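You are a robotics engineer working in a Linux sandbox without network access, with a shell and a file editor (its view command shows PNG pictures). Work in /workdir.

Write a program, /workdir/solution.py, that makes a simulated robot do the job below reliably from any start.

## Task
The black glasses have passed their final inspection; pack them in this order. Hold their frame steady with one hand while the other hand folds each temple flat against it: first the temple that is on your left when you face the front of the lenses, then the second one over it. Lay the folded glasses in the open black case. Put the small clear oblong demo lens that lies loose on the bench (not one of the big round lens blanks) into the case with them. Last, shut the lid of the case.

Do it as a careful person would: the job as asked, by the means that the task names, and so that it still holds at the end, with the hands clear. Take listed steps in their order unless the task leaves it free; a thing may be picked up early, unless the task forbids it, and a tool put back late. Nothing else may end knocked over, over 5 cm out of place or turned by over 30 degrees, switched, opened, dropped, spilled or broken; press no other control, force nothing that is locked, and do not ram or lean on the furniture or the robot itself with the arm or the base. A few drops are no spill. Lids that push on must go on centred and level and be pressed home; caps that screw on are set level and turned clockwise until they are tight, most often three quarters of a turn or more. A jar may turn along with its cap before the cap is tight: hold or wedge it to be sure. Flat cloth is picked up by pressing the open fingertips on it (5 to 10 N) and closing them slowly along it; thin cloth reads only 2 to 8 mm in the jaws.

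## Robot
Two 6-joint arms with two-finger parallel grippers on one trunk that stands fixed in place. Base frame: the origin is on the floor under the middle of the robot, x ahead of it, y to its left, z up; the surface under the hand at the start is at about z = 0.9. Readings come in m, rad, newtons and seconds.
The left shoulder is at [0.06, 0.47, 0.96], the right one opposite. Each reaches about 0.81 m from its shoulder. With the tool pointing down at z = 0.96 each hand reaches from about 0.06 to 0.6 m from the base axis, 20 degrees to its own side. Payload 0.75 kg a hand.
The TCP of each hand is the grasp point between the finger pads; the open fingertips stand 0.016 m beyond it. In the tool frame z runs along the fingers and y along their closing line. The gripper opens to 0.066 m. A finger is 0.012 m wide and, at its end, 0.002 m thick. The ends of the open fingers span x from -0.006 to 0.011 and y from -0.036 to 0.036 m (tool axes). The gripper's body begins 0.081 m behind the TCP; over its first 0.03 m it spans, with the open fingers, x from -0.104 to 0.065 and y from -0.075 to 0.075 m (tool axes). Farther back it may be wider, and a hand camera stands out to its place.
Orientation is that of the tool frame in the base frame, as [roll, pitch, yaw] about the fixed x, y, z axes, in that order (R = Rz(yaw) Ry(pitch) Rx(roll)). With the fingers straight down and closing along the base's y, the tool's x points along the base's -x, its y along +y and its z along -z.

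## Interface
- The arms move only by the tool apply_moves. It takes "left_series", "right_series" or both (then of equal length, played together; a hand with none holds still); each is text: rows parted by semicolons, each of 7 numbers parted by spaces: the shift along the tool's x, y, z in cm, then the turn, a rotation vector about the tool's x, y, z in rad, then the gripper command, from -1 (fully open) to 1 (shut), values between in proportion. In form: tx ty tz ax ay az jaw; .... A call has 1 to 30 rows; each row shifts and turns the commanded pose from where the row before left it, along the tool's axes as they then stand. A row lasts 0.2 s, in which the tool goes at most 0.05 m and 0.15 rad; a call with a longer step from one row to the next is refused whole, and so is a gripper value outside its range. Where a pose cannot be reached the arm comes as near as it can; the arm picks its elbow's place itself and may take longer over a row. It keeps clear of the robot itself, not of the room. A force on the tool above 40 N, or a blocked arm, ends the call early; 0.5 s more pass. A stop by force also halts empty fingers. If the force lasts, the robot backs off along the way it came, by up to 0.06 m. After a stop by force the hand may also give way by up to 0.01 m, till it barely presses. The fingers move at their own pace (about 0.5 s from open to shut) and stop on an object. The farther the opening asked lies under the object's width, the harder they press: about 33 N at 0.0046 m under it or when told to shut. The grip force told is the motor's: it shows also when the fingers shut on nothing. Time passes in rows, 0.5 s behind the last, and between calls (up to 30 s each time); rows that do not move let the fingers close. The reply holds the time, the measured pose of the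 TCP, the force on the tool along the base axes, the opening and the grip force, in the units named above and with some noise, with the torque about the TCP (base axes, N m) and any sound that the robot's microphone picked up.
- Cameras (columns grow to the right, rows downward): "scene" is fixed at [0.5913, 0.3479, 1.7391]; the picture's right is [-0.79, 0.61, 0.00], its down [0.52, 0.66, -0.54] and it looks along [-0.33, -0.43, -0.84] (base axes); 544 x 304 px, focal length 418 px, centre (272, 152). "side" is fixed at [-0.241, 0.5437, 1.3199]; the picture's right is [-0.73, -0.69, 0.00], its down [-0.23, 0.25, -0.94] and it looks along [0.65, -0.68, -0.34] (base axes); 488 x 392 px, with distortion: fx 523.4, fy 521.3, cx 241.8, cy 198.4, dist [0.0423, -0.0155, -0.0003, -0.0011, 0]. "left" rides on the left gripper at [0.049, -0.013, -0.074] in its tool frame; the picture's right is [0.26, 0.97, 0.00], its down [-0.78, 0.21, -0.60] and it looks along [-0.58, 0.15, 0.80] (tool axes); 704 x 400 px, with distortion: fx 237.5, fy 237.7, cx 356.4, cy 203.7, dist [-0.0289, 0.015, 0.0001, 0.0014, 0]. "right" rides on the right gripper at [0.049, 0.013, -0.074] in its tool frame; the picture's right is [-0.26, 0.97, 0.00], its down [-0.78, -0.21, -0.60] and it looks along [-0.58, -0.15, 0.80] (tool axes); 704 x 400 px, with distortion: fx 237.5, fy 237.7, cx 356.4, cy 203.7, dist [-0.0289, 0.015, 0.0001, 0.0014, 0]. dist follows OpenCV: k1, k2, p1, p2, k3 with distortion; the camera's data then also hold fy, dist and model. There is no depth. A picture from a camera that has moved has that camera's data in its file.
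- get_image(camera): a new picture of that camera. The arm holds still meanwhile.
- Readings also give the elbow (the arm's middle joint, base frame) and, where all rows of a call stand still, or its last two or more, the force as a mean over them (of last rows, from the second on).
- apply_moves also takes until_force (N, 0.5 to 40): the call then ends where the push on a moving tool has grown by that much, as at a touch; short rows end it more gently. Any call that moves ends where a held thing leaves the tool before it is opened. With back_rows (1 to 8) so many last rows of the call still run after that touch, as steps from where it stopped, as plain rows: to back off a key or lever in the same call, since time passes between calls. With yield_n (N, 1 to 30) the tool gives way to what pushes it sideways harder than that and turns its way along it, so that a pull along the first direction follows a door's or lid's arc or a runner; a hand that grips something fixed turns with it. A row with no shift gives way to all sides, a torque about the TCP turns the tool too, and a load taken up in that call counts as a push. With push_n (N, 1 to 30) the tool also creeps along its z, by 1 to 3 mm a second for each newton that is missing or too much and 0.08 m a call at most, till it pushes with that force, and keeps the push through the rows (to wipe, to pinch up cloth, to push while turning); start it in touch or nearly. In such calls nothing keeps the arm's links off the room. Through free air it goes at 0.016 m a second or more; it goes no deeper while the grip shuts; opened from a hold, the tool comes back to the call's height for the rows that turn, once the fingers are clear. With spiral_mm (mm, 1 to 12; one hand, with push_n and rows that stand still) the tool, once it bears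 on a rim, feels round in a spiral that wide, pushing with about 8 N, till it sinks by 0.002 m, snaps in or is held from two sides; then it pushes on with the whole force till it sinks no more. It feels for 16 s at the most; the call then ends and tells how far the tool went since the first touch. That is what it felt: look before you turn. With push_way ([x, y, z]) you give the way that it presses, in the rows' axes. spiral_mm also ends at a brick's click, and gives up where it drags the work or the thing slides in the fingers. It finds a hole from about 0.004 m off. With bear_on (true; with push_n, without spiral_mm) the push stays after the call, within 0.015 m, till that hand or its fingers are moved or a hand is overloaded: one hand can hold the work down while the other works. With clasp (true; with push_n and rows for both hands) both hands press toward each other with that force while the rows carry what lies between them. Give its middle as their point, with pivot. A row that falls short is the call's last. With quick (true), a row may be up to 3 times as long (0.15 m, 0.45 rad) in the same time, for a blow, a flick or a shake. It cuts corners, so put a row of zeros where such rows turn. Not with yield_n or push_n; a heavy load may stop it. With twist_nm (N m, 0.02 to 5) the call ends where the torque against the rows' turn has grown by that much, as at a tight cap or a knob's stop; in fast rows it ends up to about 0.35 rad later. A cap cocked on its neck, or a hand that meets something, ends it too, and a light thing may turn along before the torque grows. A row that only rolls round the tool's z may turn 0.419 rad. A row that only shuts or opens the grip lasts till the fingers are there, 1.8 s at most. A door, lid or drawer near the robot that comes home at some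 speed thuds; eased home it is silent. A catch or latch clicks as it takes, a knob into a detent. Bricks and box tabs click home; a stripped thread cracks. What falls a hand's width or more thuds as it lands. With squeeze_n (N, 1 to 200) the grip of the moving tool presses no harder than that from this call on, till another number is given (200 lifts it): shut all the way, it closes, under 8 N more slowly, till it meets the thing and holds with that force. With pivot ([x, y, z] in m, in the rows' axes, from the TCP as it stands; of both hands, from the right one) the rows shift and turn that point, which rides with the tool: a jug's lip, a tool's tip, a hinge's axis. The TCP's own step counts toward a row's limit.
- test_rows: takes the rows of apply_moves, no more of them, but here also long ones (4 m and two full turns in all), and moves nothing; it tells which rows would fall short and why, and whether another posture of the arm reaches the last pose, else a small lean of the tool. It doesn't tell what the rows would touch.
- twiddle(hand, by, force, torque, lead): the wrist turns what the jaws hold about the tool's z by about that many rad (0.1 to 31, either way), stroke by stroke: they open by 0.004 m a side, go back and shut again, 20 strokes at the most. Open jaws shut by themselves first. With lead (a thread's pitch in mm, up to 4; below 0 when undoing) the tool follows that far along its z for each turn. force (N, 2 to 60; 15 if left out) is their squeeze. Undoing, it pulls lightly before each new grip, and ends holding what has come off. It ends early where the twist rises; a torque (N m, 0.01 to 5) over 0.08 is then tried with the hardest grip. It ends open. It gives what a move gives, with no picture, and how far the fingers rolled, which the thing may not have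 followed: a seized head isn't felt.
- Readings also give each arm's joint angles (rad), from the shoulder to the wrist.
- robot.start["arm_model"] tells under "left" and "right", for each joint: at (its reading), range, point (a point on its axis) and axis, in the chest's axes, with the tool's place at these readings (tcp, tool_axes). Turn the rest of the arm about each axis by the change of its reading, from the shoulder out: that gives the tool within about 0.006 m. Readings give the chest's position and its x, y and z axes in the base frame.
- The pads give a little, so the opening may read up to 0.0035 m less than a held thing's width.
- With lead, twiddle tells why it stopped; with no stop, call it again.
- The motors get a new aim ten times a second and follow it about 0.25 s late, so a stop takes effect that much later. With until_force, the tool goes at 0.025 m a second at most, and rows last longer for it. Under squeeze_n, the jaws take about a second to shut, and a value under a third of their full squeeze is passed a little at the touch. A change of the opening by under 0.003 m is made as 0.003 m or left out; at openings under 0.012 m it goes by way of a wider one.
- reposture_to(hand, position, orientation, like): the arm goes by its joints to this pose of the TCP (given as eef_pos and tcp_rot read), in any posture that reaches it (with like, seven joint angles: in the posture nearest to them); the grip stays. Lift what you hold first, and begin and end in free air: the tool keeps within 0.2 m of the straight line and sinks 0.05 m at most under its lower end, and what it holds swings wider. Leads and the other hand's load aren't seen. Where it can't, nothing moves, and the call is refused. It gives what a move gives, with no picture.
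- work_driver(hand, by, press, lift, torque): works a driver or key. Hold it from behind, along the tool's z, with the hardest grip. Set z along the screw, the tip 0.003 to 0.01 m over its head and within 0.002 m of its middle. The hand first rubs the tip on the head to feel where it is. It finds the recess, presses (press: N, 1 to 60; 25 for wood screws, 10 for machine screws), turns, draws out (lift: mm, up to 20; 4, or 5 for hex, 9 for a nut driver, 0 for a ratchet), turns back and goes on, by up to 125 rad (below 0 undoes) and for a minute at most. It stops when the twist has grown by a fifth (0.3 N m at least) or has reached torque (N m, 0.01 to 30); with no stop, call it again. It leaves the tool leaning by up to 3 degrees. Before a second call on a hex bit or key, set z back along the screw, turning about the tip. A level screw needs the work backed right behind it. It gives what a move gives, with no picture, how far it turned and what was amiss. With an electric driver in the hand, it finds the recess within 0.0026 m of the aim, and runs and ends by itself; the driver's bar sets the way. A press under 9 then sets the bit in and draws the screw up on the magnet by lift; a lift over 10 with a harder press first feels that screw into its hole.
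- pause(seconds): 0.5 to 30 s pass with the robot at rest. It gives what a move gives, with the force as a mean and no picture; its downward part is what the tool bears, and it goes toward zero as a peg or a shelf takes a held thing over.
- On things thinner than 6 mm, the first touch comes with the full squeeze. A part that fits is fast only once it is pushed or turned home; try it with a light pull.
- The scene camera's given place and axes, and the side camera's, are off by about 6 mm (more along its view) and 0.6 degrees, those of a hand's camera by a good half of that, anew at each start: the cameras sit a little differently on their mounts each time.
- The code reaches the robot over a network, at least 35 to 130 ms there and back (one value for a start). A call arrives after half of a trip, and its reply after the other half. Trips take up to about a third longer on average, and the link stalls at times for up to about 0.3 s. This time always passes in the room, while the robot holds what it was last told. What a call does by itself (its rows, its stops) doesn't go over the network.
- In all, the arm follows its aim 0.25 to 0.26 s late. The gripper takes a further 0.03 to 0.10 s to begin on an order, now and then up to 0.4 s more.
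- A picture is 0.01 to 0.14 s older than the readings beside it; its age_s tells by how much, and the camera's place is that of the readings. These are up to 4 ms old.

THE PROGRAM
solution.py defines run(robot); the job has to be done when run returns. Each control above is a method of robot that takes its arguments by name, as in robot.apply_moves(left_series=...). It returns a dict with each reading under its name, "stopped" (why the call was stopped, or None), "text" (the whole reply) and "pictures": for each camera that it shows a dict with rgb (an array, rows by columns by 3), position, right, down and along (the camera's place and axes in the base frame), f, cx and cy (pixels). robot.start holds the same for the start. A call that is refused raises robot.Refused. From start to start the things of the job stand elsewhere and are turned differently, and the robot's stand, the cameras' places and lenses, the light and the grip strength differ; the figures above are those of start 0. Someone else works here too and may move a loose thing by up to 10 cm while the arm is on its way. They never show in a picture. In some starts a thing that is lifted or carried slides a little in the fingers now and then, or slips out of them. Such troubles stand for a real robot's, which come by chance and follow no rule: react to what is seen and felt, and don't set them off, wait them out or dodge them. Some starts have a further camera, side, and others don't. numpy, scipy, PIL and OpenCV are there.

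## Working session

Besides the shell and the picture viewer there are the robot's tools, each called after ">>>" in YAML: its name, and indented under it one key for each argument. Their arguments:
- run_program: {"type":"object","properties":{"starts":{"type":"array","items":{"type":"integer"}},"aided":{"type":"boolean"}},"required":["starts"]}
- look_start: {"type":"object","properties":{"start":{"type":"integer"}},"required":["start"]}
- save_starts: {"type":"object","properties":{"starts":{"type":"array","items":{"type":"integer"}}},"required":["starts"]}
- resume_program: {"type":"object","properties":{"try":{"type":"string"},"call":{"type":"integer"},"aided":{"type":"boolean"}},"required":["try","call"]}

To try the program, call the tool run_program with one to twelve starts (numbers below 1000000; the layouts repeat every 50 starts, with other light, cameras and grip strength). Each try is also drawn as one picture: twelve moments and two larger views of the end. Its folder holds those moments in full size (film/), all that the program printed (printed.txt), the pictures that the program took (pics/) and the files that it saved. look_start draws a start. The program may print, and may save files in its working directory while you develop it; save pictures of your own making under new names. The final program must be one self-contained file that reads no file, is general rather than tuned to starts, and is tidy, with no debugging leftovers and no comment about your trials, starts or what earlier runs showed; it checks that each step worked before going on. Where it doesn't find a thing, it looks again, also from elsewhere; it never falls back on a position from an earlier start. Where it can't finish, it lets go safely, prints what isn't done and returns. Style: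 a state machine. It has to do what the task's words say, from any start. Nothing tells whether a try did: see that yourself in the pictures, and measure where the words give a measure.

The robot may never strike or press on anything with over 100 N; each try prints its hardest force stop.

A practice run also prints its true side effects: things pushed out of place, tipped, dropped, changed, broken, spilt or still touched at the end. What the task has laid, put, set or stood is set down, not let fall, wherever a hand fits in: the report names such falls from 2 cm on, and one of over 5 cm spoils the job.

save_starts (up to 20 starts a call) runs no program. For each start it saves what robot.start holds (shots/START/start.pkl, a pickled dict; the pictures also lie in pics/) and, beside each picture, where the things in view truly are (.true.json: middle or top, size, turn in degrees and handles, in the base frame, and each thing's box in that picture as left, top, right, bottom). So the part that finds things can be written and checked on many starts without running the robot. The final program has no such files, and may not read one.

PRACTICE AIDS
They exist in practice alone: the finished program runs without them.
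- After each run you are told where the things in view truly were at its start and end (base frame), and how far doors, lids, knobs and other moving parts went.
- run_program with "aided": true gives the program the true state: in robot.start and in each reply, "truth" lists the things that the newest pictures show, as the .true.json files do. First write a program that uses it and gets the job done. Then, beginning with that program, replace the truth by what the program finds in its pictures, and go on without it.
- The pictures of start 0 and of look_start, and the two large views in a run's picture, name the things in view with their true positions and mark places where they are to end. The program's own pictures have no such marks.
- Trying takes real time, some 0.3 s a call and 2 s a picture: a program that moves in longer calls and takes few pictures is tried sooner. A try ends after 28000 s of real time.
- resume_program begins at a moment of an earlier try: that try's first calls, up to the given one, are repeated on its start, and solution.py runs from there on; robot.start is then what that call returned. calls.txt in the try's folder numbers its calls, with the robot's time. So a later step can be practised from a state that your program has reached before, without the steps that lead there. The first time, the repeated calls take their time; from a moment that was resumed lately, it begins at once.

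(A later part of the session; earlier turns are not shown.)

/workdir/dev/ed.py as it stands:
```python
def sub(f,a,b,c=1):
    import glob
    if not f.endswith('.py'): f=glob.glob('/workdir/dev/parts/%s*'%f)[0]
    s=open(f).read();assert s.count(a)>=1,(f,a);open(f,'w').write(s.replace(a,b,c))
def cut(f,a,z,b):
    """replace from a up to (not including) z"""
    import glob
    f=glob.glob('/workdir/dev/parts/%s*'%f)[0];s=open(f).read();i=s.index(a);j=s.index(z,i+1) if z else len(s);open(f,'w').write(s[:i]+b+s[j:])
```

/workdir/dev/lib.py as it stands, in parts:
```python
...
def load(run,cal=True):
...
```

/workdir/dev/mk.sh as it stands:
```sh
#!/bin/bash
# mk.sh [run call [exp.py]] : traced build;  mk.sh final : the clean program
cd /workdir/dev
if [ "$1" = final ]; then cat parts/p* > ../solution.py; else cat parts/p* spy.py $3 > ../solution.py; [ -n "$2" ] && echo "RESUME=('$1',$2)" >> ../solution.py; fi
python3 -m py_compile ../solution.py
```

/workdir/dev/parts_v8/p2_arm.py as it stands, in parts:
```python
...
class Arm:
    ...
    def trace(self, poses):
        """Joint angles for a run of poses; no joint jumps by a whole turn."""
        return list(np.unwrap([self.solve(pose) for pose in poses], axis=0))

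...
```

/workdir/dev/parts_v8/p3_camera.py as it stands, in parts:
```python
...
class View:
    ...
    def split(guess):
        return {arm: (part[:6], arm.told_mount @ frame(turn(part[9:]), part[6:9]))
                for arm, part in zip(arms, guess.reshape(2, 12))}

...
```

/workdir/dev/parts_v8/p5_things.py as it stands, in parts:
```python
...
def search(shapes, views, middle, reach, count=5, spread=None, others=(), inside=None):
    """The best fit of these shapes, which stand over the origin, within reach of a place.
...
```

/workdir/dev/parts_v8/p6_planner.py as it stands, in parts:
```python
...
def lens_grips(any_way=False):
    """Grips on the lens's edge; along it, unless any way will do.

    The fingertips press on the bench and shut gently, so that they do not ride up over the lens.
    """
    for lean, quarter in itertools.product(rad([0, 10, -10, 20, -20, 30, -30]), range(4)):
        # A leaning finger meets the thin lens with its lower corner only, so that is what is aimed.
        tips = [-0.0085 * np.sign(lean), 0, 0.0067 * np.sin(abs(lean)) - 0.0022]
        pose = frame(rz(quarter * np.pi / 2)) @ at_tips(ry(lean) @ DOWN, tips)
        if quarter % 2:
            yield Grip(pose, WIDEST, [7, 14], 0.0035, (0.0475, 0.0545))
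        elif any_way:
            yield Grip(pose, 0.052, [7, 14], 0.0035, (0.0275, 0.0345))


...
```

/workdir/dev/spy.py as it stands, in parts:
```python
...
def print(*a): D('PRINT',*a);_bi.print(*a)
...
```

>>> run_program:
  starts: [165,215,177,178,179,180,181,182,183,184]
  aided: true

```text
start 165: the program ran to its end; ended at 358 s after 191 calls; force stops 0; side effects: none; picture: runs/042_start165/film.png
truly, at the start (base frame, m): glasses middle [0.492, -0.064, 0.918], turned 107.0 degrees; left temple middle [0.444, -0.152, 0.907], turned to 0.0 degrees (shut 0.0, open 89.0); right temple middle [0.404, -0.017, 0.907], turned to 0.0 degrees (shut 0.0, open 89.0); black glasses case top [0.507, 0.21, 0.903], turned -92.0 degrees; demo lens middle [0.414, -0.197, 0.902], turned 173.0 degrees; glasses case middle [0.509, 0.21, 0.915], turned -92.0 degrees; black case lid middle [0.584, 0.207, 0.946], turned to 138.0 degrees (shut 0.0, open 138.0); spray button middle [0.62, 0.064, 0.982], slid to -0.0 (shut 0.0, open 0.005); lens envelope middle [0.597, -0.12, 0.9], turned -92.0 degrees; lens spray middle [0.62, 0.064, 0.938], turned -90.0 degrees; lens envelope middle [0.598, -0.028, 0.9], turned -92.0 degrees
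truly, at the end (base frame, m): glasses middle [0.527, 0.204, 0.921], turned 87.0 degrees; left temple middle [0.517, 0.202, 0.91], turned to 89.0 degrees (shut 0.0, open 89.0); right temple middle [0.512, 0.207, 0.91], turned to 85.1 degrees (shut 0.0, open 89.0); black glasses case top [0.514, 0.209, 0.903], turned -92.0 degrees; demo lens middle [0.501, 0.214, 0.911], turned 89.0 degrees; glasses case middle [0.515, 0.209, 0.915], turned -92.0 degrees; black case lid middle [0.515, 0.209, 0.944], turned to 0.2 degrees (shut 0.0, open 138.0); lens cloth middle [0.412, -0.625, 0.901], its own corners [[0.4, -0.551, 0.903], [0.348, -0.665, 0.902], [0.423, -0.697, 0.903], [0.472, -0.584, 0.9]], 97% lying open; order card middle [0.591, -0.517, 1.148], turned -89.0 degrees; paper towel middle [0.517, 0.59, 0.902], its own corners [[0.433, 0.703, 0.904], [0.424, 0.485, 0.901], [0.601, 0.477, 0.9], [0.61, 0.696, 0.9]], 100% lying open; used lens block middle [0.484, -0.655, 0.904], turned -90.0 degrees
truly, parts that move: left temple turns from 0 (shut) to 89 (open) degrees: 0 at the start, 0 to 89 on the way, 89 at the end; right temple turns from 0 (shut) to 89 (open) degrees: 0 at the start, 0 to 85.2 on the way, 85.1 at the end; black case lid turns from 0 (shut) to 138 (open) degrees: 138 at the start, 0.2 to 138 on the way, 0.2 at the end; spray button slides from 0 (shut) to 5 (open) mm: -0 at the start, -0 to -0 on the way, -0 at the end; pliers handle turns from 0 (shut) to 30 (open) degrees: 0 at the start, 0 to 0 on the way, 0 at the end; edger window slides from 0 (shut) to 200 (open) mm: -0 at the start, -0 to -0 on the way, -0 at the end
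SET_DOWN: a move was cut short: stopped in row 10 (right hand): the held thing left the tool; the commanded pose is now the measured one
RECOVER: lost track of the demo lens: slipped out of the fingers
The glasses and the lens are packed, and the case is shut.

start 215: the program ran to its end; ended at 410 s after 247 calls; force stops 0; side effects: none; picture: runs/042_start215/film.png
truly, at the start (base frame, m): glasses middle [0.492, -0.064, 0.918], turned 107.0 degrees; left temple middle [0.444, -0.151, 0.907], turned to 0.0 degrees (shut 0.0, open 89.0); right temple middle [0.404, -0.017, 0.907], turned to 0.0 degrees (shut 0.0, open 89.0); black glasses case top [0.507, 0.21, 0.903], turned -92.0 degrees; demo lens middle [0.414, -0.197, 0.902], turned 173.0 degrees; glasses case middle [0.509, 0.21, 0.915], turned -92.0 degrees; black case lid middle [0.584, 0.208, 0.946], turned to 138.0 degrees (shut 0.0, open 138.0); order card middle [0.591, -0.517, 1.148], turned -89.0 degrees; lens cloth middle [0.412, -0.625, 0.901], its own corners [[0.4, -0.551, 0.903], [0.348, -0.665, 0.902], [0.423, -0.697, 0.903], [0.473, -0.584, 0.9]], 97% lying open; used lens block middle [0.484, -0.655, 0.904], turned -90.0 degrees; spray button middle [0.62, 0.064, 0.982], slid to -0.0 (shut 0.0, open 0.005); lens spray middle [0.62, 0.064, 0.938], turned -90.0 degrees; lens envelope middle [0.598, -0.028, 0.9], turned -92.0 degrees
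truly, at the end (base frame, m): glasses middle [0.522, 0.214, 0.921], turned 88.0 degrees; left temple middle [0.512, 0.212, 0.91], turned to 89.0 degrees (shut 0.0, open 89.0); right temple middle [0.508, 0.217, 0.91], turned to 85.2 degrees (shut 0.0, open 89.0); black glasses case top [0.51, 0.215, 0.903], turned -95.0 degrees; demo lens middle [0.496, 0.212, 0.911], turned 86.0 degrees; glasses case middle [0.512, 0.215, 0.915], turned -95.0 degrees; black case lid middle [0.511, 0.215, 0.944], turned to 0.2 degrees (shut 0.0, open 138.0); lens cloth middle [0.412, -0.625, 0.901], its own corners [[0.4, -0.551, 0.903], [0.348, -0.665, 0.902], [0.423, -0.697, 0.903], [0.473, -0.584, 0.9]], 97% lying open; order card middle [0.591, -0.517, 1.148], turned -89.0 degrees; paper towel middle [0.517, 0.591, 0.902], its own corners [[0.433, 0.703, 0.904], [0.424, 0.485, 0.901], [0.6, 0.477, 0.9], [0.61, 0.696, 0.9]], 100% lying open
truly, parts that move: left temple turns from 0 (shut) to 89 (open) degrees: 0 at the start, 0 to 89 on the way, 89 at the end; right temple turns from 0 (shut) to 89 (open) degrees: 0 at the start, 0 to 85.2 on the way, 85.2 at the end; black case lid turns from 0 (shut) to 138 (open) degrees: 138 at the start, 0.2 to 138 on the way, 0.2 at the end; spray button slides from 0 (shut) to 5 (open) mm: -0 at the start, -0 to -0 on the way, -0 at the end; pliers handle turns from 0 (shut) to 30 (open) degrees: 0 at the start, 0 to 0 on the way, 0 at the end; edger window slides from 0 (shut) to 200 (open) mm: -0 at the start, -0 to -0 on the way, -0 at the end
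TAKE_LENS: the grip has missed: the fingers stopped 0 mm apart
STOW_LENS: a move was cut short: stopped in row 3 (left hand): the held thing left the tool; the commanded pose is now the measured one
RECOVER: lost track of the demo lens: slipped out of the fingers
The glasses and the lens are packed, and the case is shut.

start 177: the program ran to its end; ended at 350 s after 191 calls; force stops 0; side effects: none; picture: runs/042_start177/film.png
truly, at the start (base frame, m): glasses middle [0.412, -0.075, 0.918], turned -97.0 degrees; left temple middle [0.491, -0.014, 0.907], turned to 0.0 degrees (shut 0.0, open 89.0); right temple middle [0.475, -0.153, 0.907], turned to 0.0 degrees (shut 0.0, open 89.0); black glasses case top [0.465, 0.168, 0.903], turned -30.0 degrees; demo lens middle [0.489, -0.303, 0.902], turned -17.0 degrees; glasses case middle [0.466, 0.169, 0.915], turned -30.0 degrees; black case lid middle [0.503, 0.235, 0.946], turned to 138.0 degrees (shut 0.0, open 138.0)
truly, at the end (base frame, m): glasses middle [0.461, 0.156, 0.921], turned -29.0 degrees; left temple middle [0.464, 0.166, 0.91], turned to 89.0 degrees (shut 0.0, open 89.0); right temple middle [0.47, 0.168, 0.91], turned to 85.2 degrees (shut 0.0, open 89.0); black glasses case top [0.464, 0.159, 0.903], turned -29.0 degrees; demo lens middle [0.472, 0.177, 0.912], turned -29.0 degrees; glasses case middle [0.465, 0.161, 0.915], turned -29.0 degrees; black case lid middle [0.464, 0.16, 0.944], turned to 0.2 degrees (shut 0.0, open 138.0); lens cloth middle [0.462, -0.625, 0.901], its own corners [[0.45, -0.551, 0.903], [0.398, -0.665, 0.902], [0.473, -0.697, 0.903], [0.522, -0.584, 0.9]], 97% lying open; paper towel middle [0.567, 0.59, 0.902], its own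 corners [[0.483, 0.703, 0.904], [0.474, 0.485, 0.901], [0.651, 0.477, 0.9], [0.66, 0.696, 0.9]], 100% lying open; order card middle [0.641, -0.517, 1.148], turned -89.0 degrees
truly, parts that move: left temple turns from 0 (shut) to 89 (open) degrees: 0 at the start, 0 to 89 on the way, 89 at the end; right temple turns from 0 (shut) to 89 (open) degrees: 0 at the start, 0 to 85.2 on the way, 85.2 at the end; black case lid turns from 0 (shut) to 138 (open) degrees: 138 at the start, 0.2 to 138 on the way, 0.2 at the end; spray button slides from 0 (shut) to 5 (open) mm: -0 at the start, -0 to -0 on the way, -0 at the end; pliers handle turns from 0 (shut) to 30 (open) degrees: 0 at the start, 0 to 0 on the way, 0 at the end; edger window slides from 0 (shut) to 200 (open) mm: -0 at the start, -0 to -0 on the way, -0 at the end
TAKE_LENS: lost track of the demo lens: seen elsewhere
The glasses and the lens are packed, and the case is shut.

start 178: the program ran to its end; ended at 338 s after 181 calls; force stops 0; side effects: none; picture: runs/042_start178/film.png
truly, at the start (base frame, m): glasses middle [0.312, -0.017, 0.918], turned -128.0 degrees; left temple middle [0.411, -0.005, 0.907], turned to 0.0 degrees (shut 0.0, open 89.0); right temple middle [0.326, -0.116, 0.907], turned to 0.0 degrees (shut 0.0, open 89.0); black glasses case top [0.418, 0.156, 0.903], turned 4.0 degrees; demo lens middle [0.359, -0.255, 0.902], turned 67.0 degrees; glasses case middle [0.418, 0.157, 0.915], turned 4.0 degrees; black case lid middle [0.413, 0.233, 0.946], turned to 138.0 degrees (shut 0.0, open 138.0); spray button middle [0.57, 0.114, 0.982], slid to -0.0 (shut 0.0, open 0.005); lens spray middle [0.57, 0.114, 0.938], turned -90.0 degrees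; lens envelope middle [0.548, 0.022, 0.9], turned -92.0 degrees; lid middle [0.656, 0.05, 1.037], turned -82.0 degrees; lens envelope middle [0.547, -0.07, 0.9], turned -92.0 degrees; precision screwdriver middle [0.609, 0.072, 0.904], turned -29.0 degrees; rinse bottle middle [0.656, 0.05, 0.97], turned -82.0 degrees; used lens block middle [0.656, 0.106, 0.904], turned -90.0 degrees
truly, at the end (base frame, m): glasses middle [0.418, 0.144, 0.921], turned 4.0 degrees; left temple middle [0.415, 0.155, 0.91], turned to 88.8 degrees (shut 0.0, open 89.0); right temple middle [0.419, 0.16, 0.91], turned to 84.8 degrees (shut 0.0, open 89.0); black glasses case top [0.419, 0.153, 0.903], turned 4.0 degrees; demo lens middle [0.416, 0.17, 0.911], turned -174.0 degrees; glasses case middle [0.418, 0.154, 0.915], turned 4.0 degrees; black case lid middle [0.419, 0.154, 0.944], turned to 0.2 degrees (shut 0.0, open 138.0); lens cloth middle [0.362, -0.575, 0.901], its own corners [[0.35, -0.501, 0.903], [0.298, -0.615, 0.902], [0.373, -0.647, 0.903], [0.422, -0.534, 0.9]], 97% lying open; order card middle [0.541, -0.467, 1.148], turned -89.0 degrees; used lens block middle [0.434, -0.605, 0.904], turned -90.0 degrees; paper towel middle [0.467, 0.64, 0.902], its own corners [[0.383, 0.753, 0.904], [0.374, 0.535, 0.901], [0.551, 0.527, 0.9], [0.56, 0.746, 0.9]], 100% lying open; spray button middle [0.57, 0.114, 0.982], slid to -0.0 (shut 0.0, open 0.005); lens spray middle [0.57, 0.114, 0.938], turned -90.0 degrees
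truly, parts that move: left temple turns from 0 (shut) to 89 (open) degrees: 0 at the start, 0 to 89 on the way, 88.8 at the end; right temple turns from 0 (shut) to 89 (open) degrees: 0 at the start, 0 to 85.2 on the way, 84.8 at the end; black case lid turns from 0 (shut) to 138 (open) degrees: 138 at the start, 0.2 to 138 on the way, 0.2 at the end; spray button slides from 0 (shut) to 5 (open) mm: -0 at the start, -0 to -0 on the way, -0 at the end; pliers handle turns from 0 (shut) to 30 (open) degrees: 0 at the start, 0 to 0 on the way, 0 at the end
TAKE_LENS: lost track of the demo lens: seen elsewhere
The glasses and the lens are packed, and the case is shut.

start 179: the program ran to its end; ended at 338 s after 183 calls; force stops 0; side effects: none; picture: runs/042_start179/film.png
truly, at the start (base frame, m): glasses middle [0.364, -0.064, 0.918], turned -117.0 degrees; left temple middle [0.459, -0.034, 0.907], turned to 0.0 degrees (shut 0.0, open 89.0); right temple middle [0.395, -0.159, 0.907], turned to 0.0 degrees (shut 0.0, open 89.0); black glasses case top [0.442, 0.186, 0.903], turned 77.0 degrees; demo lens middle [0.437, -0.299, 0.902], turned -138.0 degrees; glasses case middle [0.44, 0.186, 0.915], turned 77.0 degrees; black case lid middle [0.367, 0.203, 0.946], turned to 138.0 degrees (shut 0.0, open 138.0); spray button middle [0.62, 0.064, 0.982], slid to -0.0 (shut 0.0, open 0.005); lens spray middle [0.62, 0.064, 0.938], turned -90.0 degrees; lens envelope middle [0.597, -0.12, 0.9], turned -91.0 degrees; lens envelope middle [0.598, -0.028, 0.9], turned -92.0 degrees
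truly, at the end (base frame, m): glasses middle [0.452, 0.185, 0.921], turned 77.0 degrees; left temple middle [0.441, 0.186, 0.91], turned to 89.0 degrees (shut 0.0, open 89.0); right temple middle [0.438, 0.191, 0.91], turned to 85.2 degrees (shut 0.0, open 89.0); black glasses case top [0.444, 0.185, 0.903], turned 77.0 degrees; demo lens middle [0.426, 0.19, 0.911], turned 78.0 degrees; glasses case middle [0.443, 0.185, 0.915], turned 77.0 degrees; black case lid middle [0.443, 0.185, 0.944], turned to 0.2 degrees (shut 0.0, open 138.0); lens cloth middle [0.412, -0.625, 0.901], its own corners [[0.4, -0.551, 0.903], [0.348, -0.665, 0.902], [0.423, -0.697, 0.903], [0.473, -0.584, 0.9]], 97% lying open; order card middle [0.591, -0.517, 1.148], turned -89.0 degrees; paper towel middle [0.517, 0.591, 0.902], its own corners [[0.433, 0.703, 0.904], [0.424, 0.485, 0.901], [0.6, 0.477, 0.9], [0.61, 0.696, 0.9]], 100% lying open; used lens block middle [0.484, -0.655, 0.904], turned -90.0 degrees
truly, parts that move: left temple turns from 0 (shut) to 89 (open) degrees: 0 at the start, 0 to 89 on the way, 89 at the end; right temple turns from 0 (shut) to 89 (open) degrees: 0 at the start, 0 to 85.2 on the way, 85.2 at the end; black case lid turns from 0 (shut) to 138 (open) degrees: 138 at the start, 0.2 to 138 on the way, 0.2 at the end; spray button slides from 0 (shut) to 5 (open) mm: -0 at the start, -0 to -0 on the way, -0 at the end; pliers handle turns from 0 (shut) to 30 (open) degrees: 0 at the start, 0 to 0 on the way, 0 at the end; edger window slides from 0 (shut) to 200 (open) mm: -0 at the start, -0 to -0 on the way, -0 at the end; edger start button slides from 0 (shut) to 2 (open) mm: -0 at the start, -0 to -0 on the way, -0 at the end
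The glasses and the lens are packed, and the case is shut.

start 180: the program ran to its end; ended at 328 s after 179 calls; force stops 0; side effects: none; picture: runs/042_start180/film.png
truly, at the start (base frame, m): glasses middle [0.345, -0.105, 0.918], turned -82.0 degrees; left temple middle [0.406, -0.026, 0.907], turned to 0.0 degrees (shut 0.0, open 89.0); right temple middle [0.425, -0.164, 0.907], turned to 0.0 degrees (shut 0.0, open 89.0); black glasses case top [0.382, 0.2, 0.903], turned -135.0 degrees; demo lens middle [0.391, -0.239, 0.902], turned -14.0 degrees; glasses case middle [0.383, 0.199, 0.915], turned -135.0 degrees; black case lid middle [0.437, 0.146, 0.946], turned to 138.0 degrees (shut 0.0, open 138.0); spray button middle [0.57, 0.014, 0.982], slid to -0.0 (shut 0.0, open 0.005); lens envelope middle [0.548, -0.078, 0.9], turned -92.0 degrees; lens envelope middle [0.547, -0.17, 0.9], turned -92.0 degrees; lens spray middle [0.57, 0.014, 0.938], turned -90.0 degrees; lid middle [0.656, -0.05, 1.037], turned -82.0 degrees; rinse bottle middle [0.656, -0.05, 0.97], turned -82.0 degrees; precision screwdriver middle [0.609, -0.028, 0.904], turned -29.0 degrees
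truly, at the end (base frame, m): glasses middle [0.372, 0.21, 0.921], turned -134.0 degrees; left temple middle [0.381, 0.204, 0.91], turned to 89.0 degrees (shut 0.0, open 89.0); right temple middle [0.381, 0.198, 0.91], turned to 85.2 degrees (shut 0.0, open 89.0); black glasses case top [0.376, 0.207, 0.903], turned -135.0 degrees; demo lens middle [0.391, 0.195, 0.911], turned 47.0 degrees; glasses case middle [0.378, 0.206, 0.915], turned -135.0 degrees; black case lid middle [0.377, 0.206, 0.944], turned to 0.2 degrees (shut 0.0, open 138.0); paper towel middle [0.467, 0.54, 0.902], its own corners [[0.383, 0.653, 0.904], [0.374, 0.435, 0.901], [0.551, 0.427, 0.9], [0.56, 0.646, 0.9]], 100% lying open; order card middle [0.541, -0.567, 1.148], turned -89.0 degrees; lens cloth middle [0.362, -0.675, 0.901], its own corners [[0.35, -0.601, 0.903], [0.298, -0.715, 0.902], [0.373, -0.747, 0.903], [0.422, -0.634, 0.9]], 97% lying open; lens envelope middle [0.547, -0.17, 0.9], turned -92.0 degrees; used lens block middle [0.434, -0.705, 0.904], turned -90.0 degrees; backing strip middle [0.634, -0.296, 0.9], turned -94.0 degrees; pliers handle middle [0.639, -0.295, 0.905], turned to 0.0 degrees (shut 0.0, open 30.0); pliers middle [0.633, -0.272, 0.905], turned -106.0 degrees
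truly, parts that move: left temple turns from 0 (shut) to 89 (open) degrees: 0 at the start, 0 to 89 on the way, 89 at the end; right temple turns from 0 (shut) to 89 (open) degrees: 0 at the start, 0 to 85.2 on the way, 85.2 at the end; black case lid turns from 0 (shut) to 138 (open) degrees: 138 at the start, 0.2 to 138 on the way, 0.2 at the end; spray button slides from 0 (shut) to 5 (open) mm: -0 at the start, -0 to -0 on the way, -0 at the end; pliers handle turns from 0 (shut) to 30 (open) degrees: 0 at the start, 0 to 0 on the way, 0 at the end
The glasses and the lens are packed, and the case is shut.

start 181: the program ran to its end; ended at 306 s after 175 calls; force stops 0; side effects: none; picture: runs/042_start181/film.png
truly, at the start (base frame, m): glasses middle [0.259, -0.039, 0.918], turned -91.0 degrees; left temple middle [0.332, 0.029, 0.907], turned to 0.0 degrees (shut 0.0, open 89.0); right temple middle [0.329, -0.11, 0.907], turned to 0.0 degrees (shut 0.0, open 89.0); black glasses case top [0.316, 0.201, 0.903], turned 103.0 degrees; demo lens middle [0.299, -0.251, 0.902], turned -53.0 degrees; glasses case middle [0.314, 0.201, 0.915], turned 103.0 degrees; black case lid middle [0.241, 0.184, 0.946], turned to 138.0 degrees (shut 0.0, open 138.0); spray button middle [0.57, 0.114, 0.982], slid to -0.0 (shut 0.0, open 0.005); lens envelope middle [0.547, -0.07, 0.9], turned -91.0 degrees; lens spray middle [0.57, 0.114, 0.938], turned -90.0 degrees; lens envelope middle [0.548, 0.022, 0.9], turned -92.0 degrees; lid middle [0.656, 0.05, 1.037], turned -82.0 degrees; precision screwdriver middle [0.609, 0.072, 0.904], turned -29.0 degrees
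truly, at the end (base frame, m): glasses middle [0.331, 0.205, 0.921], turned 103.0 degrees; left temple middle [0.321, 0.2, 0.91], turned to 89.0 degrees (shut 0.0, open 89.0); right temple middle [0.316, 0.204, 0.91], turned to 85.2 degrees (shut 0.0, open 89.0); black glasses case top [0.319, 0.201, 0.903], turned 103.0 degrees; demo lens middle [0.305, 0.198, 0.911], turned -73.0 degrees; glasses case middle [0.318, 0.2, 0.915], turned 103.0 degrees; black case lid middle [0.318, 0.201, 0.944], turned to 0.2 degrees (shut 0.0, open 138.0); lens cloth middle [0.362, -0.575, 0.901], its own corners [[0.35, -0.501, 0.903], [0.298, -0.615, 0.902], [0.373, -0.647, 0.903], [0.423, -0.534, 0.9]], 97% lying open; order card middle [0.541, -0.467, 1.148], turned -89.0 degrees; paper towel middle [0.467, 0.641, 0.902], its own corners [[0.383, 0.753, 0.904], [0.374, 0.535, 0.901], [0.55, 0.527, 0.9], [0.56, 0.746, 0.9]], 100% lying open; spray button middle [0.57, 0.114, 0.982], slid to -0.0 (shut 0.0, open 0.005); lens spray middle [0.57, 0.114, 0.938], turned -90.0 degrees
truly, parts that move: left temple turns from 0 (shut) to 89 (open) degrees: 0 at the start, 0 to 89 on the way, 89 at the end; right temple turns from 0 (shut) to 89 (open) degrees: 0 at the start, 0 to 85.2 on the way, 85.2 at the end; black case lid turns from 0 (shut) to 138 (open) degrees: 138 at the start, 0.2 to 138 on the way, 0.2 at the end; spray button slides from 0 (shut) to 5 (open) mm: -0 at the start, -0 to -0 on the way, -0 at the end; pliers handle turns from 0 (shut) to 30 (open) degrees: 0 at the start, 0 to 0 on the way, 0 at the end
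The glasses and the lens are packed, and the case is shut.

start 182: the program ran to its end; ended at 445 s after 252 calls; force stops 0; side effects: none; picture: runs/042_start182/film.png
truly, at the start (base frame, m): glasses middle [0.369, -0.051, 0.918], turned -51.0 degrees; left temple middle [0.38, 0.048, 0.907], turned to 0.0 degrees (shut 0.0, open 89.0); right temple middle [0.468, -0.061, 0.907], turned to 0.0 degrees (shut 0.0, open 89.0); black glasses case top [0.5, 0.125, 0.903], turned -47.0 degrees; demo lens middle [0.423, -0.192, 0.902], turned -34.0 degrees; glasses case middle [0.501, 0.126, 0.915], turned -47.0 degrees; black case lid middle [0.557, 0.177, 0.946], turned to 138.0 degrees (shut 0.0, open 138.0); spray button middle [0.62, 0.064, 0.982], slid to -0.0 (shut 0.0, open 0.005); lens spray middle [0.62, 0.064, 0.938], turned -90.0 degrees; lens envelope middle [0.597, -0.12, 0.9], turned -92.0 degrees; lens envelope middle [0.598, -0.028, 0.9], turned -92.0 degrees
truly, at the end (base frame, m): glasses middle [0.491, 0.119, 0.921], turned -46.0 degrees; left temple middle [0.497, 0.128, 0.91], turned to 89.0 degrees (shut 0.0, open 89.0); right temple middle [0.503, 0.128, 0.91], turned to 84.9 degrees (shut 0.0, open 89.0); black glasses case top [0.498, 0.127, 0.903], turned -48.0 degrees; demo lens middle [0.512, 0.138, 0.91], turned 136.0 degrees; glasses case middle [0.499, 0.128, 0.915], turned -48.0 degrees; black case lid middle [0.499, 0.128, 0.944], turned to 0.2 degrees (shut 0.0, open 138.0); lens cloth middle [0.412, -0.625, 0.901], its own corners [[0.4, -0.551, 0.903], [0.348, -0.665, 0.902], [0.423, -0.697, 0.903], [0.472, -0.584, 0.9]], 97% lying open; order card middle [0.591, -0.517, 1.148], turned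 -89.0 degrees; paper towel middle [0.517, 0.59, 0.902], its own corners [[0.433, 0.703, 0.904], [0.424, 0.485, 0.901], [0.601, 0.477, 0.9], [0.61, 0.696, 0.9]], 100% lying open
truly, parts that move: left temple turns from 0 (shut) to 89 (open) degrees: 0 at the start, 0 to 89 on the way, 89 at the end; right temple turns from 0 (shut) to 89 (open) degrees: 0 at the start, 0 to 84.9 on the way, 84.9 at the end; black case lid turns from 0 (shut) to 138 (open) degrees: 138 at the start, 0.2 to 138 on the way, 0.2 at the end; spray button slides from 0 (shut) to 5 (open) mm: -0 at the start, -0 to -0 on the way, -0 at the end; pliers handle turns from 0 (shut) to 30 (open) degrees: 0 at the start, 0 to 0 on the way, 0 at the end
SET_DOWN: a move was cut short: stopped in row 5 (right hand): the held thing left the tool; the commanded pose is now the measured one
RECOVER: lost track of the demo lens: slipped out of the fingers
SET_DOWN: a move was cut short: stopped in row 5 (right hand): the held thing left the tool; the commanded pose is now the measured one
RECOVER: lost track of the demo lens: slipped out of the fingers
The glasses and the lens are packed, and the case is shut.

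start 183: the program ran to its end; ended at 375 s after 212 calls; force stops 0; side effects: none; picture: runs/042_start183/film.png
truly, at the start (base frame, m): glasses middle [0.36, -0.115, 0.918], turned -132.0 degrees; left temple middle [0.46, -0.11, 0.907], turned to 0.0 degrees (shut 0.0, open 89.0); right temple middle [0.367, -0.215, 0.907], turned to 0.0 degrees (shut 0.0, open 89.0); black glasses case top [0.428, 0.088, 0.903], turned -86.0 degrees; demo lens middle [0.407, -0.368, 0.902], turned -100.0 degrees; glasses case middle [0.43, 0.088, 0.915], turned -86.0 degrees; black case lid middle [0.505, 0.094, 0.946], turned to 138.0 degrees (shut 0.0, open 138.0); paper towel middle [0.517, 0.541, 0.902], its own corners [[0.433, 0.653, 0.904], [0.424, 0.435, 0.901], [0.6, 0.427, 0.9], [0.61, 0.646, 0.9]], 100% lying open; edger window middle [0.671, 0.547, 1.207], slid to -0.0 (shut 0.0, open 0.2); lens envelope middle [0.597, -0.17, 0.9], turned -91.0 degrees; lens envelope middle [0.598, -0.078, 0.9], turned -92.0 degrees; spray button middle [0.62, 0.014, 0.982], slid to -0.0 (shut 0.0, open 0.005); lens spray middle [0.62, 0.014, 0.938], turned -90.0 degrees; lid middle [0.706, -0.05, 1.037], turned -82.0 degrees
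truly, at the end (base frame, m): glasses middle [0.444, 0.086, 0.921], turned 94.0 degrees; left temple middle [0.433, 0.083, 0.91], turned to 89.0 degrees (shut 0.0, open 89.0); right temple middle [0.427, 0.087, 0.91], turned to 84.0 degrees (shut 0.0, open 89.0); black glasses case top [0.422, 0.085, 0.903], turned -86.0 degrees; demo lens middle [0.416, 0.072, 0.91], turned -127.0 degrees; glasses case middle [0.424, 0.085, 0.915], turned -86.0 degrees; black case lid middle [0.423, 0.085, 0.944], turned to -0.0 degrees (shut 0.0, open 138.0); paper towel middle [0.517, 0.541, 0.902], its own corners [[0.433, 0.653, 0.904], [0.424, 0.435, 0.901], [0.6, 0.427, 0.9], [0.61, 0.646, 0.9]], 100% lying open; lens cloth middle [0.412, -0.675, 0.901], its own corners [[0.4, -0.601, 0.903], [0.348, -0.715, 0.902], [0.423, -0.747, 0.903], [0.473, -0.634, 0.9]], 97% lying open; order card middle [0.591, -0.567, 1.148], turned -89.0 degrees
truly, parts that move: left temple turns from 0 (shut) to 89 (open) degrees: 0 at the start, 0 to 89 on the way, 89 at the end; right temple turns from 0 (shut) to 89 (open) degrees: 0 at the start, 0 to 85.2 on the way, 84 at the end; black case lid turns from 0 (shut) to 138 (open) degrees: 138 at the start, -0 to 138 on the way, -0 at the end; edger window slides from 0 (shut) to 200 (open) mm: -0 at the start, -0 to -0 on the way, -0 at the end; spray button slides from 0 (shut) to 5 (open) mm: -0 at the start, -0 to -0 on the way, -0 at the end; pliers handle turns from 0 (shut) to 30 (open) degrees: 0 at the start, 0 to 0 on the way, 0 at the end
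STOW_LENS: a move was cut short: stopped in row 3 (left hand): the held thing left the tool; the commanded pose is now the measured one
RECOVER: lost track of the demo lens: slipped out of the fingers
The glasses and the lens are packed, and the case is shut.

start 184: the program ran to its end; ended at 330 s after 173 calls; force stops 0; side effects: none; picture: runs/042_start184/film.png
truly, at the start (base frame, m): glasses middle [0.375, -0.023, 0.918], turned -72.0 degrees; left temple middle [0.421, 0.066, 0.907], turned to 0.0 degrees (shut 0.0, open 89.0); right temple middle [0.464, -0.067, 0.907], turned to 0.0 degrees (shut 0.0, open 89.0); black glasses case top [0.433, 0.196, 0.903], turned 95.0 degrees; demo lens middle [0.452, -0.152, 0.902], turned -82.0 degrees; glasses case middle [0.431, 0.196, 0.915], turned 95.0 degrees; black case lid middle [0.356, 0.189, 0.946], turned to 138.0 degrees (shut 0.0, open 138.0); lens cloth middle [0.462, -0.575, 0.901], its own corners [[0.45, -0.501, 0.903], [0.398, -0.615, 0.902], [0.473, -0.647, 0.903], [0.523, -0.534, 0.9]], 97% lying open; order card middle [0.641, -0.467, 1.148], turned -89.0 degrees; used lens block middle [0.534, -0.605, 0.904], turned -90.0 degrees; spray button middle [0.67, 0.114, 0.982], slid to -0.0 (shut 0.0, open 0.005); lens spray middle [0.67, 0.114, 0.938], turned -90.0 degrees
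truly, at the end (base frame, m): glasses middle [0.443, 0.202, 0.921], turned 95.0 degrees; left temple middle [0.433, 0.199, 0.91], turned to 89.0 degrees (shut 0.0, open 89.0); right temple middle [0.428, 0.203, 0.91], turned to 85.1 degrees (shut 0.0, open 89.0); black glasses case top [0.435, 0.197, 0.903], turned 95.0 degrees; demo lens middle [0.417, 0.196, 0.911], turned -84.0 degrees; glasses case middle [0.434, 0.197, 0.915], turned 95.0 degrees; black case lid middle [0.434, 0.197, 0.944], turned to 0.2 degrees (shut 0.0, open 138.0); lens cloth middle [0.462, -0.575, 0.901], its own corners [[0.45, -0.501, 0.903], [0.398, -0.615, 0.902], [0.473, -0.647, 0.903], [0.523, -0.534, 0.9]], 97% lying open; order card middle [0.641, -0.467, 1.148], turned -89.0 degrees; used lens block middle [0.534, -0.605, 0.904], turned -90.0 degrees
truly, parts that move: left temple turns from 0 (shut) to 89 (open) degrees: 0 at the start, 0 to 89 on the way, 89 at the end; right temple turns from 0 (shut) to 89 (open) degrees: 0 at the start, 0 to 85.2 on the way, 85.1 at the end; black case lid turns from 0 (shut) to 138 (open) degrees: 138 at the start, 0.2 to 138 on the way, 0.2 at the end; spray button slides from 0 (shut) to 5 (open) mm: -0 at the start, -0 to -0 on the way, -0 at the end; pliers handle turns from 0 (shut) to 30 (open) degrees: 0 at the start, 0 to 0 on the way, 0 at the end
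The glasses and the lens are packed, and the case is shut.
```

```bash
cd /workdir/dev && for r in 039_start139 040_start163 041_start171 042_start165 042_start215 042_start182 042_start183; do echo "== $r"; grep -B7 -A5 "STOPPED.*left the tool" ../runs/$r/trace.txt | grep -E "errand|grasp|load|STOPPED|RECOVER cpu|found" | sed -e 's/stopped in //; s/: the held.*//; s/sses.*lens/lens/; s/case .*//; s/rot \[[^]]*\] ang \[\]//' | cut -c1-120; done
```

```text
== 039_start139
 135  232   errand left lean 10 
 148  254   grasp left 0.0510
 150  256   load Lens [-5.2 -0.  13.8]  sup 0.82/66 w 0.0512 err [-5.  3.  1.] tilt 0/1
 151  259 STOPPED row 10 (left hand)
 151  259 RECOVER cpu 41 | lens [438  81 902] y-39.0 t0 
 152  259 RECOVER cpu 41 | lens [438  81 902] y-39.0 t0 
== 040_start163
  88  170   errand right lean 10 Lens [330.   -0.  902.5]  sup 0.00/0
 101  198   grasp right 0.0309
 103  200   load Lens [-5.2  0.  13.8]  sup 0.84/50 w 0.0309 err [-2.  0. -3.] tilt 0/0
 104  204 STOPPED row 12 (right hand)
 104  204 RECOVER cpu 42 | lens [290 -31 902] y155.0 t0 
 105  204 RECOVER cpu 42 | lens [290 -31 902] y155.0 t0 
== 041_start171
 104  198   errand left lean 10 
 119  226   grasp left 0.0488
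 121  228   load Lens [-8.1 -0.1 12.4]  sup 0.88/60 w 0.0488 err [4. 1. 2.] tilt 0/3
 123  239 STOPPED row 18 (left hand)
 123  239 RECOVER cpu 42 | lens [447 162 902] y156.0 t180 
 124  239 RECOVER cpu 42 | lens [447 162 902] y156.0 t180 
== 042_start165
  82  164   errand right lean 10 Lens [380.   -0.  902.5]  sup 0.00/0
  96  193   grasp right 0.0308
  98  194   load Lens [-7.4 -0.7 13.9]  sup 0.90/52 w 0.0308 err [ 9.  2. -3.] tilt 1/2
  99  198 STOPPED row 10 (right hand)
  99  198 RECOVER cpu 39 | lens [329  21 902] y49.0 t0 
 100  198 RECOVER cpu 39 | lens [329  21 902] y49.0 t0 
== 042_start215
 134  239   errand left lean 10 
 149  261   grasp left 0.0495
 151  262   load Lens [14.1 -0.3 12. ]  sup 0.87/68 w 0.0495 err [5. 3. 0.] tilt 0/1
 152  265 STOPPED row 3 (left hand)
 152  265 RECOVER cpu 40 | lens [377  74 902] y-178.0 t0 
 153  265 RECOVER cpu 40 | lens [377  74 902] y-178.0 t0 
== 042_start182
  89  169   errand right lean 0 Lens [370.   -0.  902.5]  sup 0.00/0
 103  198   grasp right 0.0312
 105  199   load Lens [ 4.5  0.3 15.7]  sup 0.86/58 w 0.0312 err [-7. -5. -1.] tilt 0/2
 106  201 STOPPED row 5 (right hand)
 106  201 RECOVER cpu 40 | lens [ 419 -101  902] y-40.0 t0 
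 107  201 RECOVER cpu 40 | lens [ 419 -101  902] y-40.0 t0 
 113  210   errand right lean 0 Lens [370.   -0.  902.5]  sup 0.00/0
 128  236   grasp right 0.0312
 130  237   load Lens [ 3.   0.  14.1]  sup 0.62/54 w 0.0312 err [-7. -5.  0.] tilt 1/1
 131  240 STOPPED row 5 (right hand)
 131  240 RECOVER cpu 42 | lens [393 -27 902] y-42.0 t0 
 132  240 RECOVER cpu 42 | lens [393 -27 902] y-42.0 t0 
== 042_start183
 157  275   grasp left 0.0501
 159  276   load Lens [-5.2 -0.  13.8]  sup 0.78/62 w 0.0501 err [-1.  5. -1.] tilt 0/1
 161  283   load Lens [-5.2 -0.  13.8]  sup 0.64/62 w 0.0501 err [ 1.  1. -2.] tilt 12/11
 162  284 STOPPED row 3 (left hand)
 162  284 RECOVER cpu 41 | lens [419  75 920] y-152.0 t153 
 163  284 RECOVER cpu 41 | lens [419  75 920] y-152.0 t153 
```

```bash
cd /workdir/dev && cat > t_lg2.py <<'E'
import glob,re,collections
rows=[]
for r in sorted(glob.glob('/workdir/runs/0[34][0-9]_start*')+glob.glob('/workdir/runs/029*')):
    try: L=open(r+'/trace.txt').read().split('\n')
    except: continue
    cur=None;inj=any('injected' in l for l in L)
    for l in L:
        if ' TAKE_LENS cpu' in l: cur=dict(run=r[-12:],out='?');
        elif cur is None: continue
        elif 'errand' in l: cur['lean']=int(re.search(r'lean (\d+)',l)[1])
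        elif 'grip has missed' in l: cur['out']='miss';rows.append(cur);cur=None
        elif '  grasp' in l: cur['w']=float(l.split()[-1])
        elif 'load Lens' in l and 'x' not in cur: cur['x']=float(re.search(r'Lens \[\s*(\S+)',l)[1]);cur['out']='ok';rows.append(cur)
        elif 'injected' in l: cur=None
        elif 'left the tool' in l and 'w' in cur:
            if 'x' not in cur: rows.append(cur)
            cur['out']='slip';cur=None
        elif 'RAISE_LID' in l or 'CHECK_CASE' in l: cur=None
G=collections.defaultdict(collections.Counter)
for c in rows: G[c['lean'],'' if 'w' not in c else 'along' if c['w']>.04 else 'across'][c['out']]+=1
for k in sorted(G): print(k,dict(G[k]))
for out in('ok','slip'): print(out,sorted(round(abs(c['x']-3),1) for c in rows if c['lean']==10 and c['out']==out and 'x' in c))
print('slips',[(c['run'][-3:],c['lean']) for c in rows if c['out']=='slip'])
print('miss',[(c['run'][-3:],c['lean']) for c in rows if c['out']=='miss'])
E
python3 t_lg2.py; python3 - <<'E'
import pickle
L=pickle.load(open('/workdir/runs/042_start183/log.pkl','rb'));print(L['log'][30][4]['demo lens'])
E
```

```text
(0, '') {'miss': 2}
(0, 'across') {'ok': 42, 'slip': 7}
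(0, 'along') {'ok': 59}
(10, '') {'miss': 3}
(10, 'across') {'ok': 9, 'slip': 3}
(10, 'along') {'ok': 55, 'slip': 11}
(20, '') {'miss': 2}
(20, 'across') {'ok': 13}
(20, 'along') {'ok': 28, 'slip': 2}
(30, '') {'miss': 3}
(30, 'across') {'ok': 8}
(30, 'along') {'ok': 11}
ok [1.6, 2.3, 3.9, 3.9, 3.9, 3.9, 3.9, 3.9, 3.9, 3.9, 3.9, 3.9, 3.9, 3.9, 4.9, 5.1, 5.3, 5.4, 5.5, 5.5, 5.6, 5.8, 6.0, 6.2, 6.3, 6.4, 6.5, 8.2, 8.2, 8.2, 8.2, 8.2, 8.2, 8.2, 8.2, 8.2, 8.2, 8.2, 8.2, 8.2, 8.2, 8.2, 8.2, 8.2, 8.2, 8.2, 8.2, 8.2, 8.2, 8.4, 9.2, 9.4, 9.6, 9.6, 9.9, 10.0, 10.2, 10.2, 10.4, 10.4, 10.6, 10.9, 11.4, 12.0]
slip [3.9, 3.9, 8.2, 8.2, 8.2, 10.1, 10.4, 11.1, 11.1, 12.1]
slips [('t63', 0), ('t71', 10), ('t82', 10), ('t82', 20), ('107', 10), ('114', 10), ('114', 10), ('114', 10), ('126', 0), ('131', 0), ('132', 10), ('132', 20), ('132', 0), ('132', 10), ('135', 0), ('139', 10), ('163', 10), ('171', 10), ('165', 10), ('182', 0), ('182', 0), ('183', 10), ('215', 10)]
miss [('t59', 20), ('t61', 30), ('t61', 30), ('t61', 30), ('t81', 0), ('121', 20), ('124', 0), ('134', 10), ('137', 10), ('215', 10)]
{'name': 'demo lens', 'centre': [0.407, -0.368, 0.902], 'size': [0.052, 0.032, 0.005], 'yaw': -100.0, 'tilt': 0, 'foot_top_z': [0.9, 0.905]}
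```

```bash
cd /workdir/dev && cp -r parts parts_v9 && cat > /tmp/e3.py <<'E'
from ed import *
sub('p6', """        # A leaning finger meets the thin lens with its lower corner only, so that is what is aimed.
        tips = [-0.0085 * np.sign(lean), 0, 0.0067 * np.sin(abs(lean)) - 0.0022]
""", """        # The more a finger leans, the nearer to its lower corner it has to meet the thin lens.
        tips = [-0.0085 * np.clip(lean / rad(22), -1, 1), 0, 0.0067 * np.sin(abs(lean)) - 0.0022]
""")
E
PYTHONPATH=. python3 /tmp/e3.py && ./mk.sh && echo built; grep -l "errand.*lean 10" ../runs/0{38,39,40,41,42}*/trace.txt | sed 's/.*start//; s/.trace.txt//' | tr '\n' ' '
```

```text
built
126 128 129 131 132 134 135 136 137 138 139 151 152 154 155 160 161 163 164 165 171 172 175 165 181 183 184 215 
```

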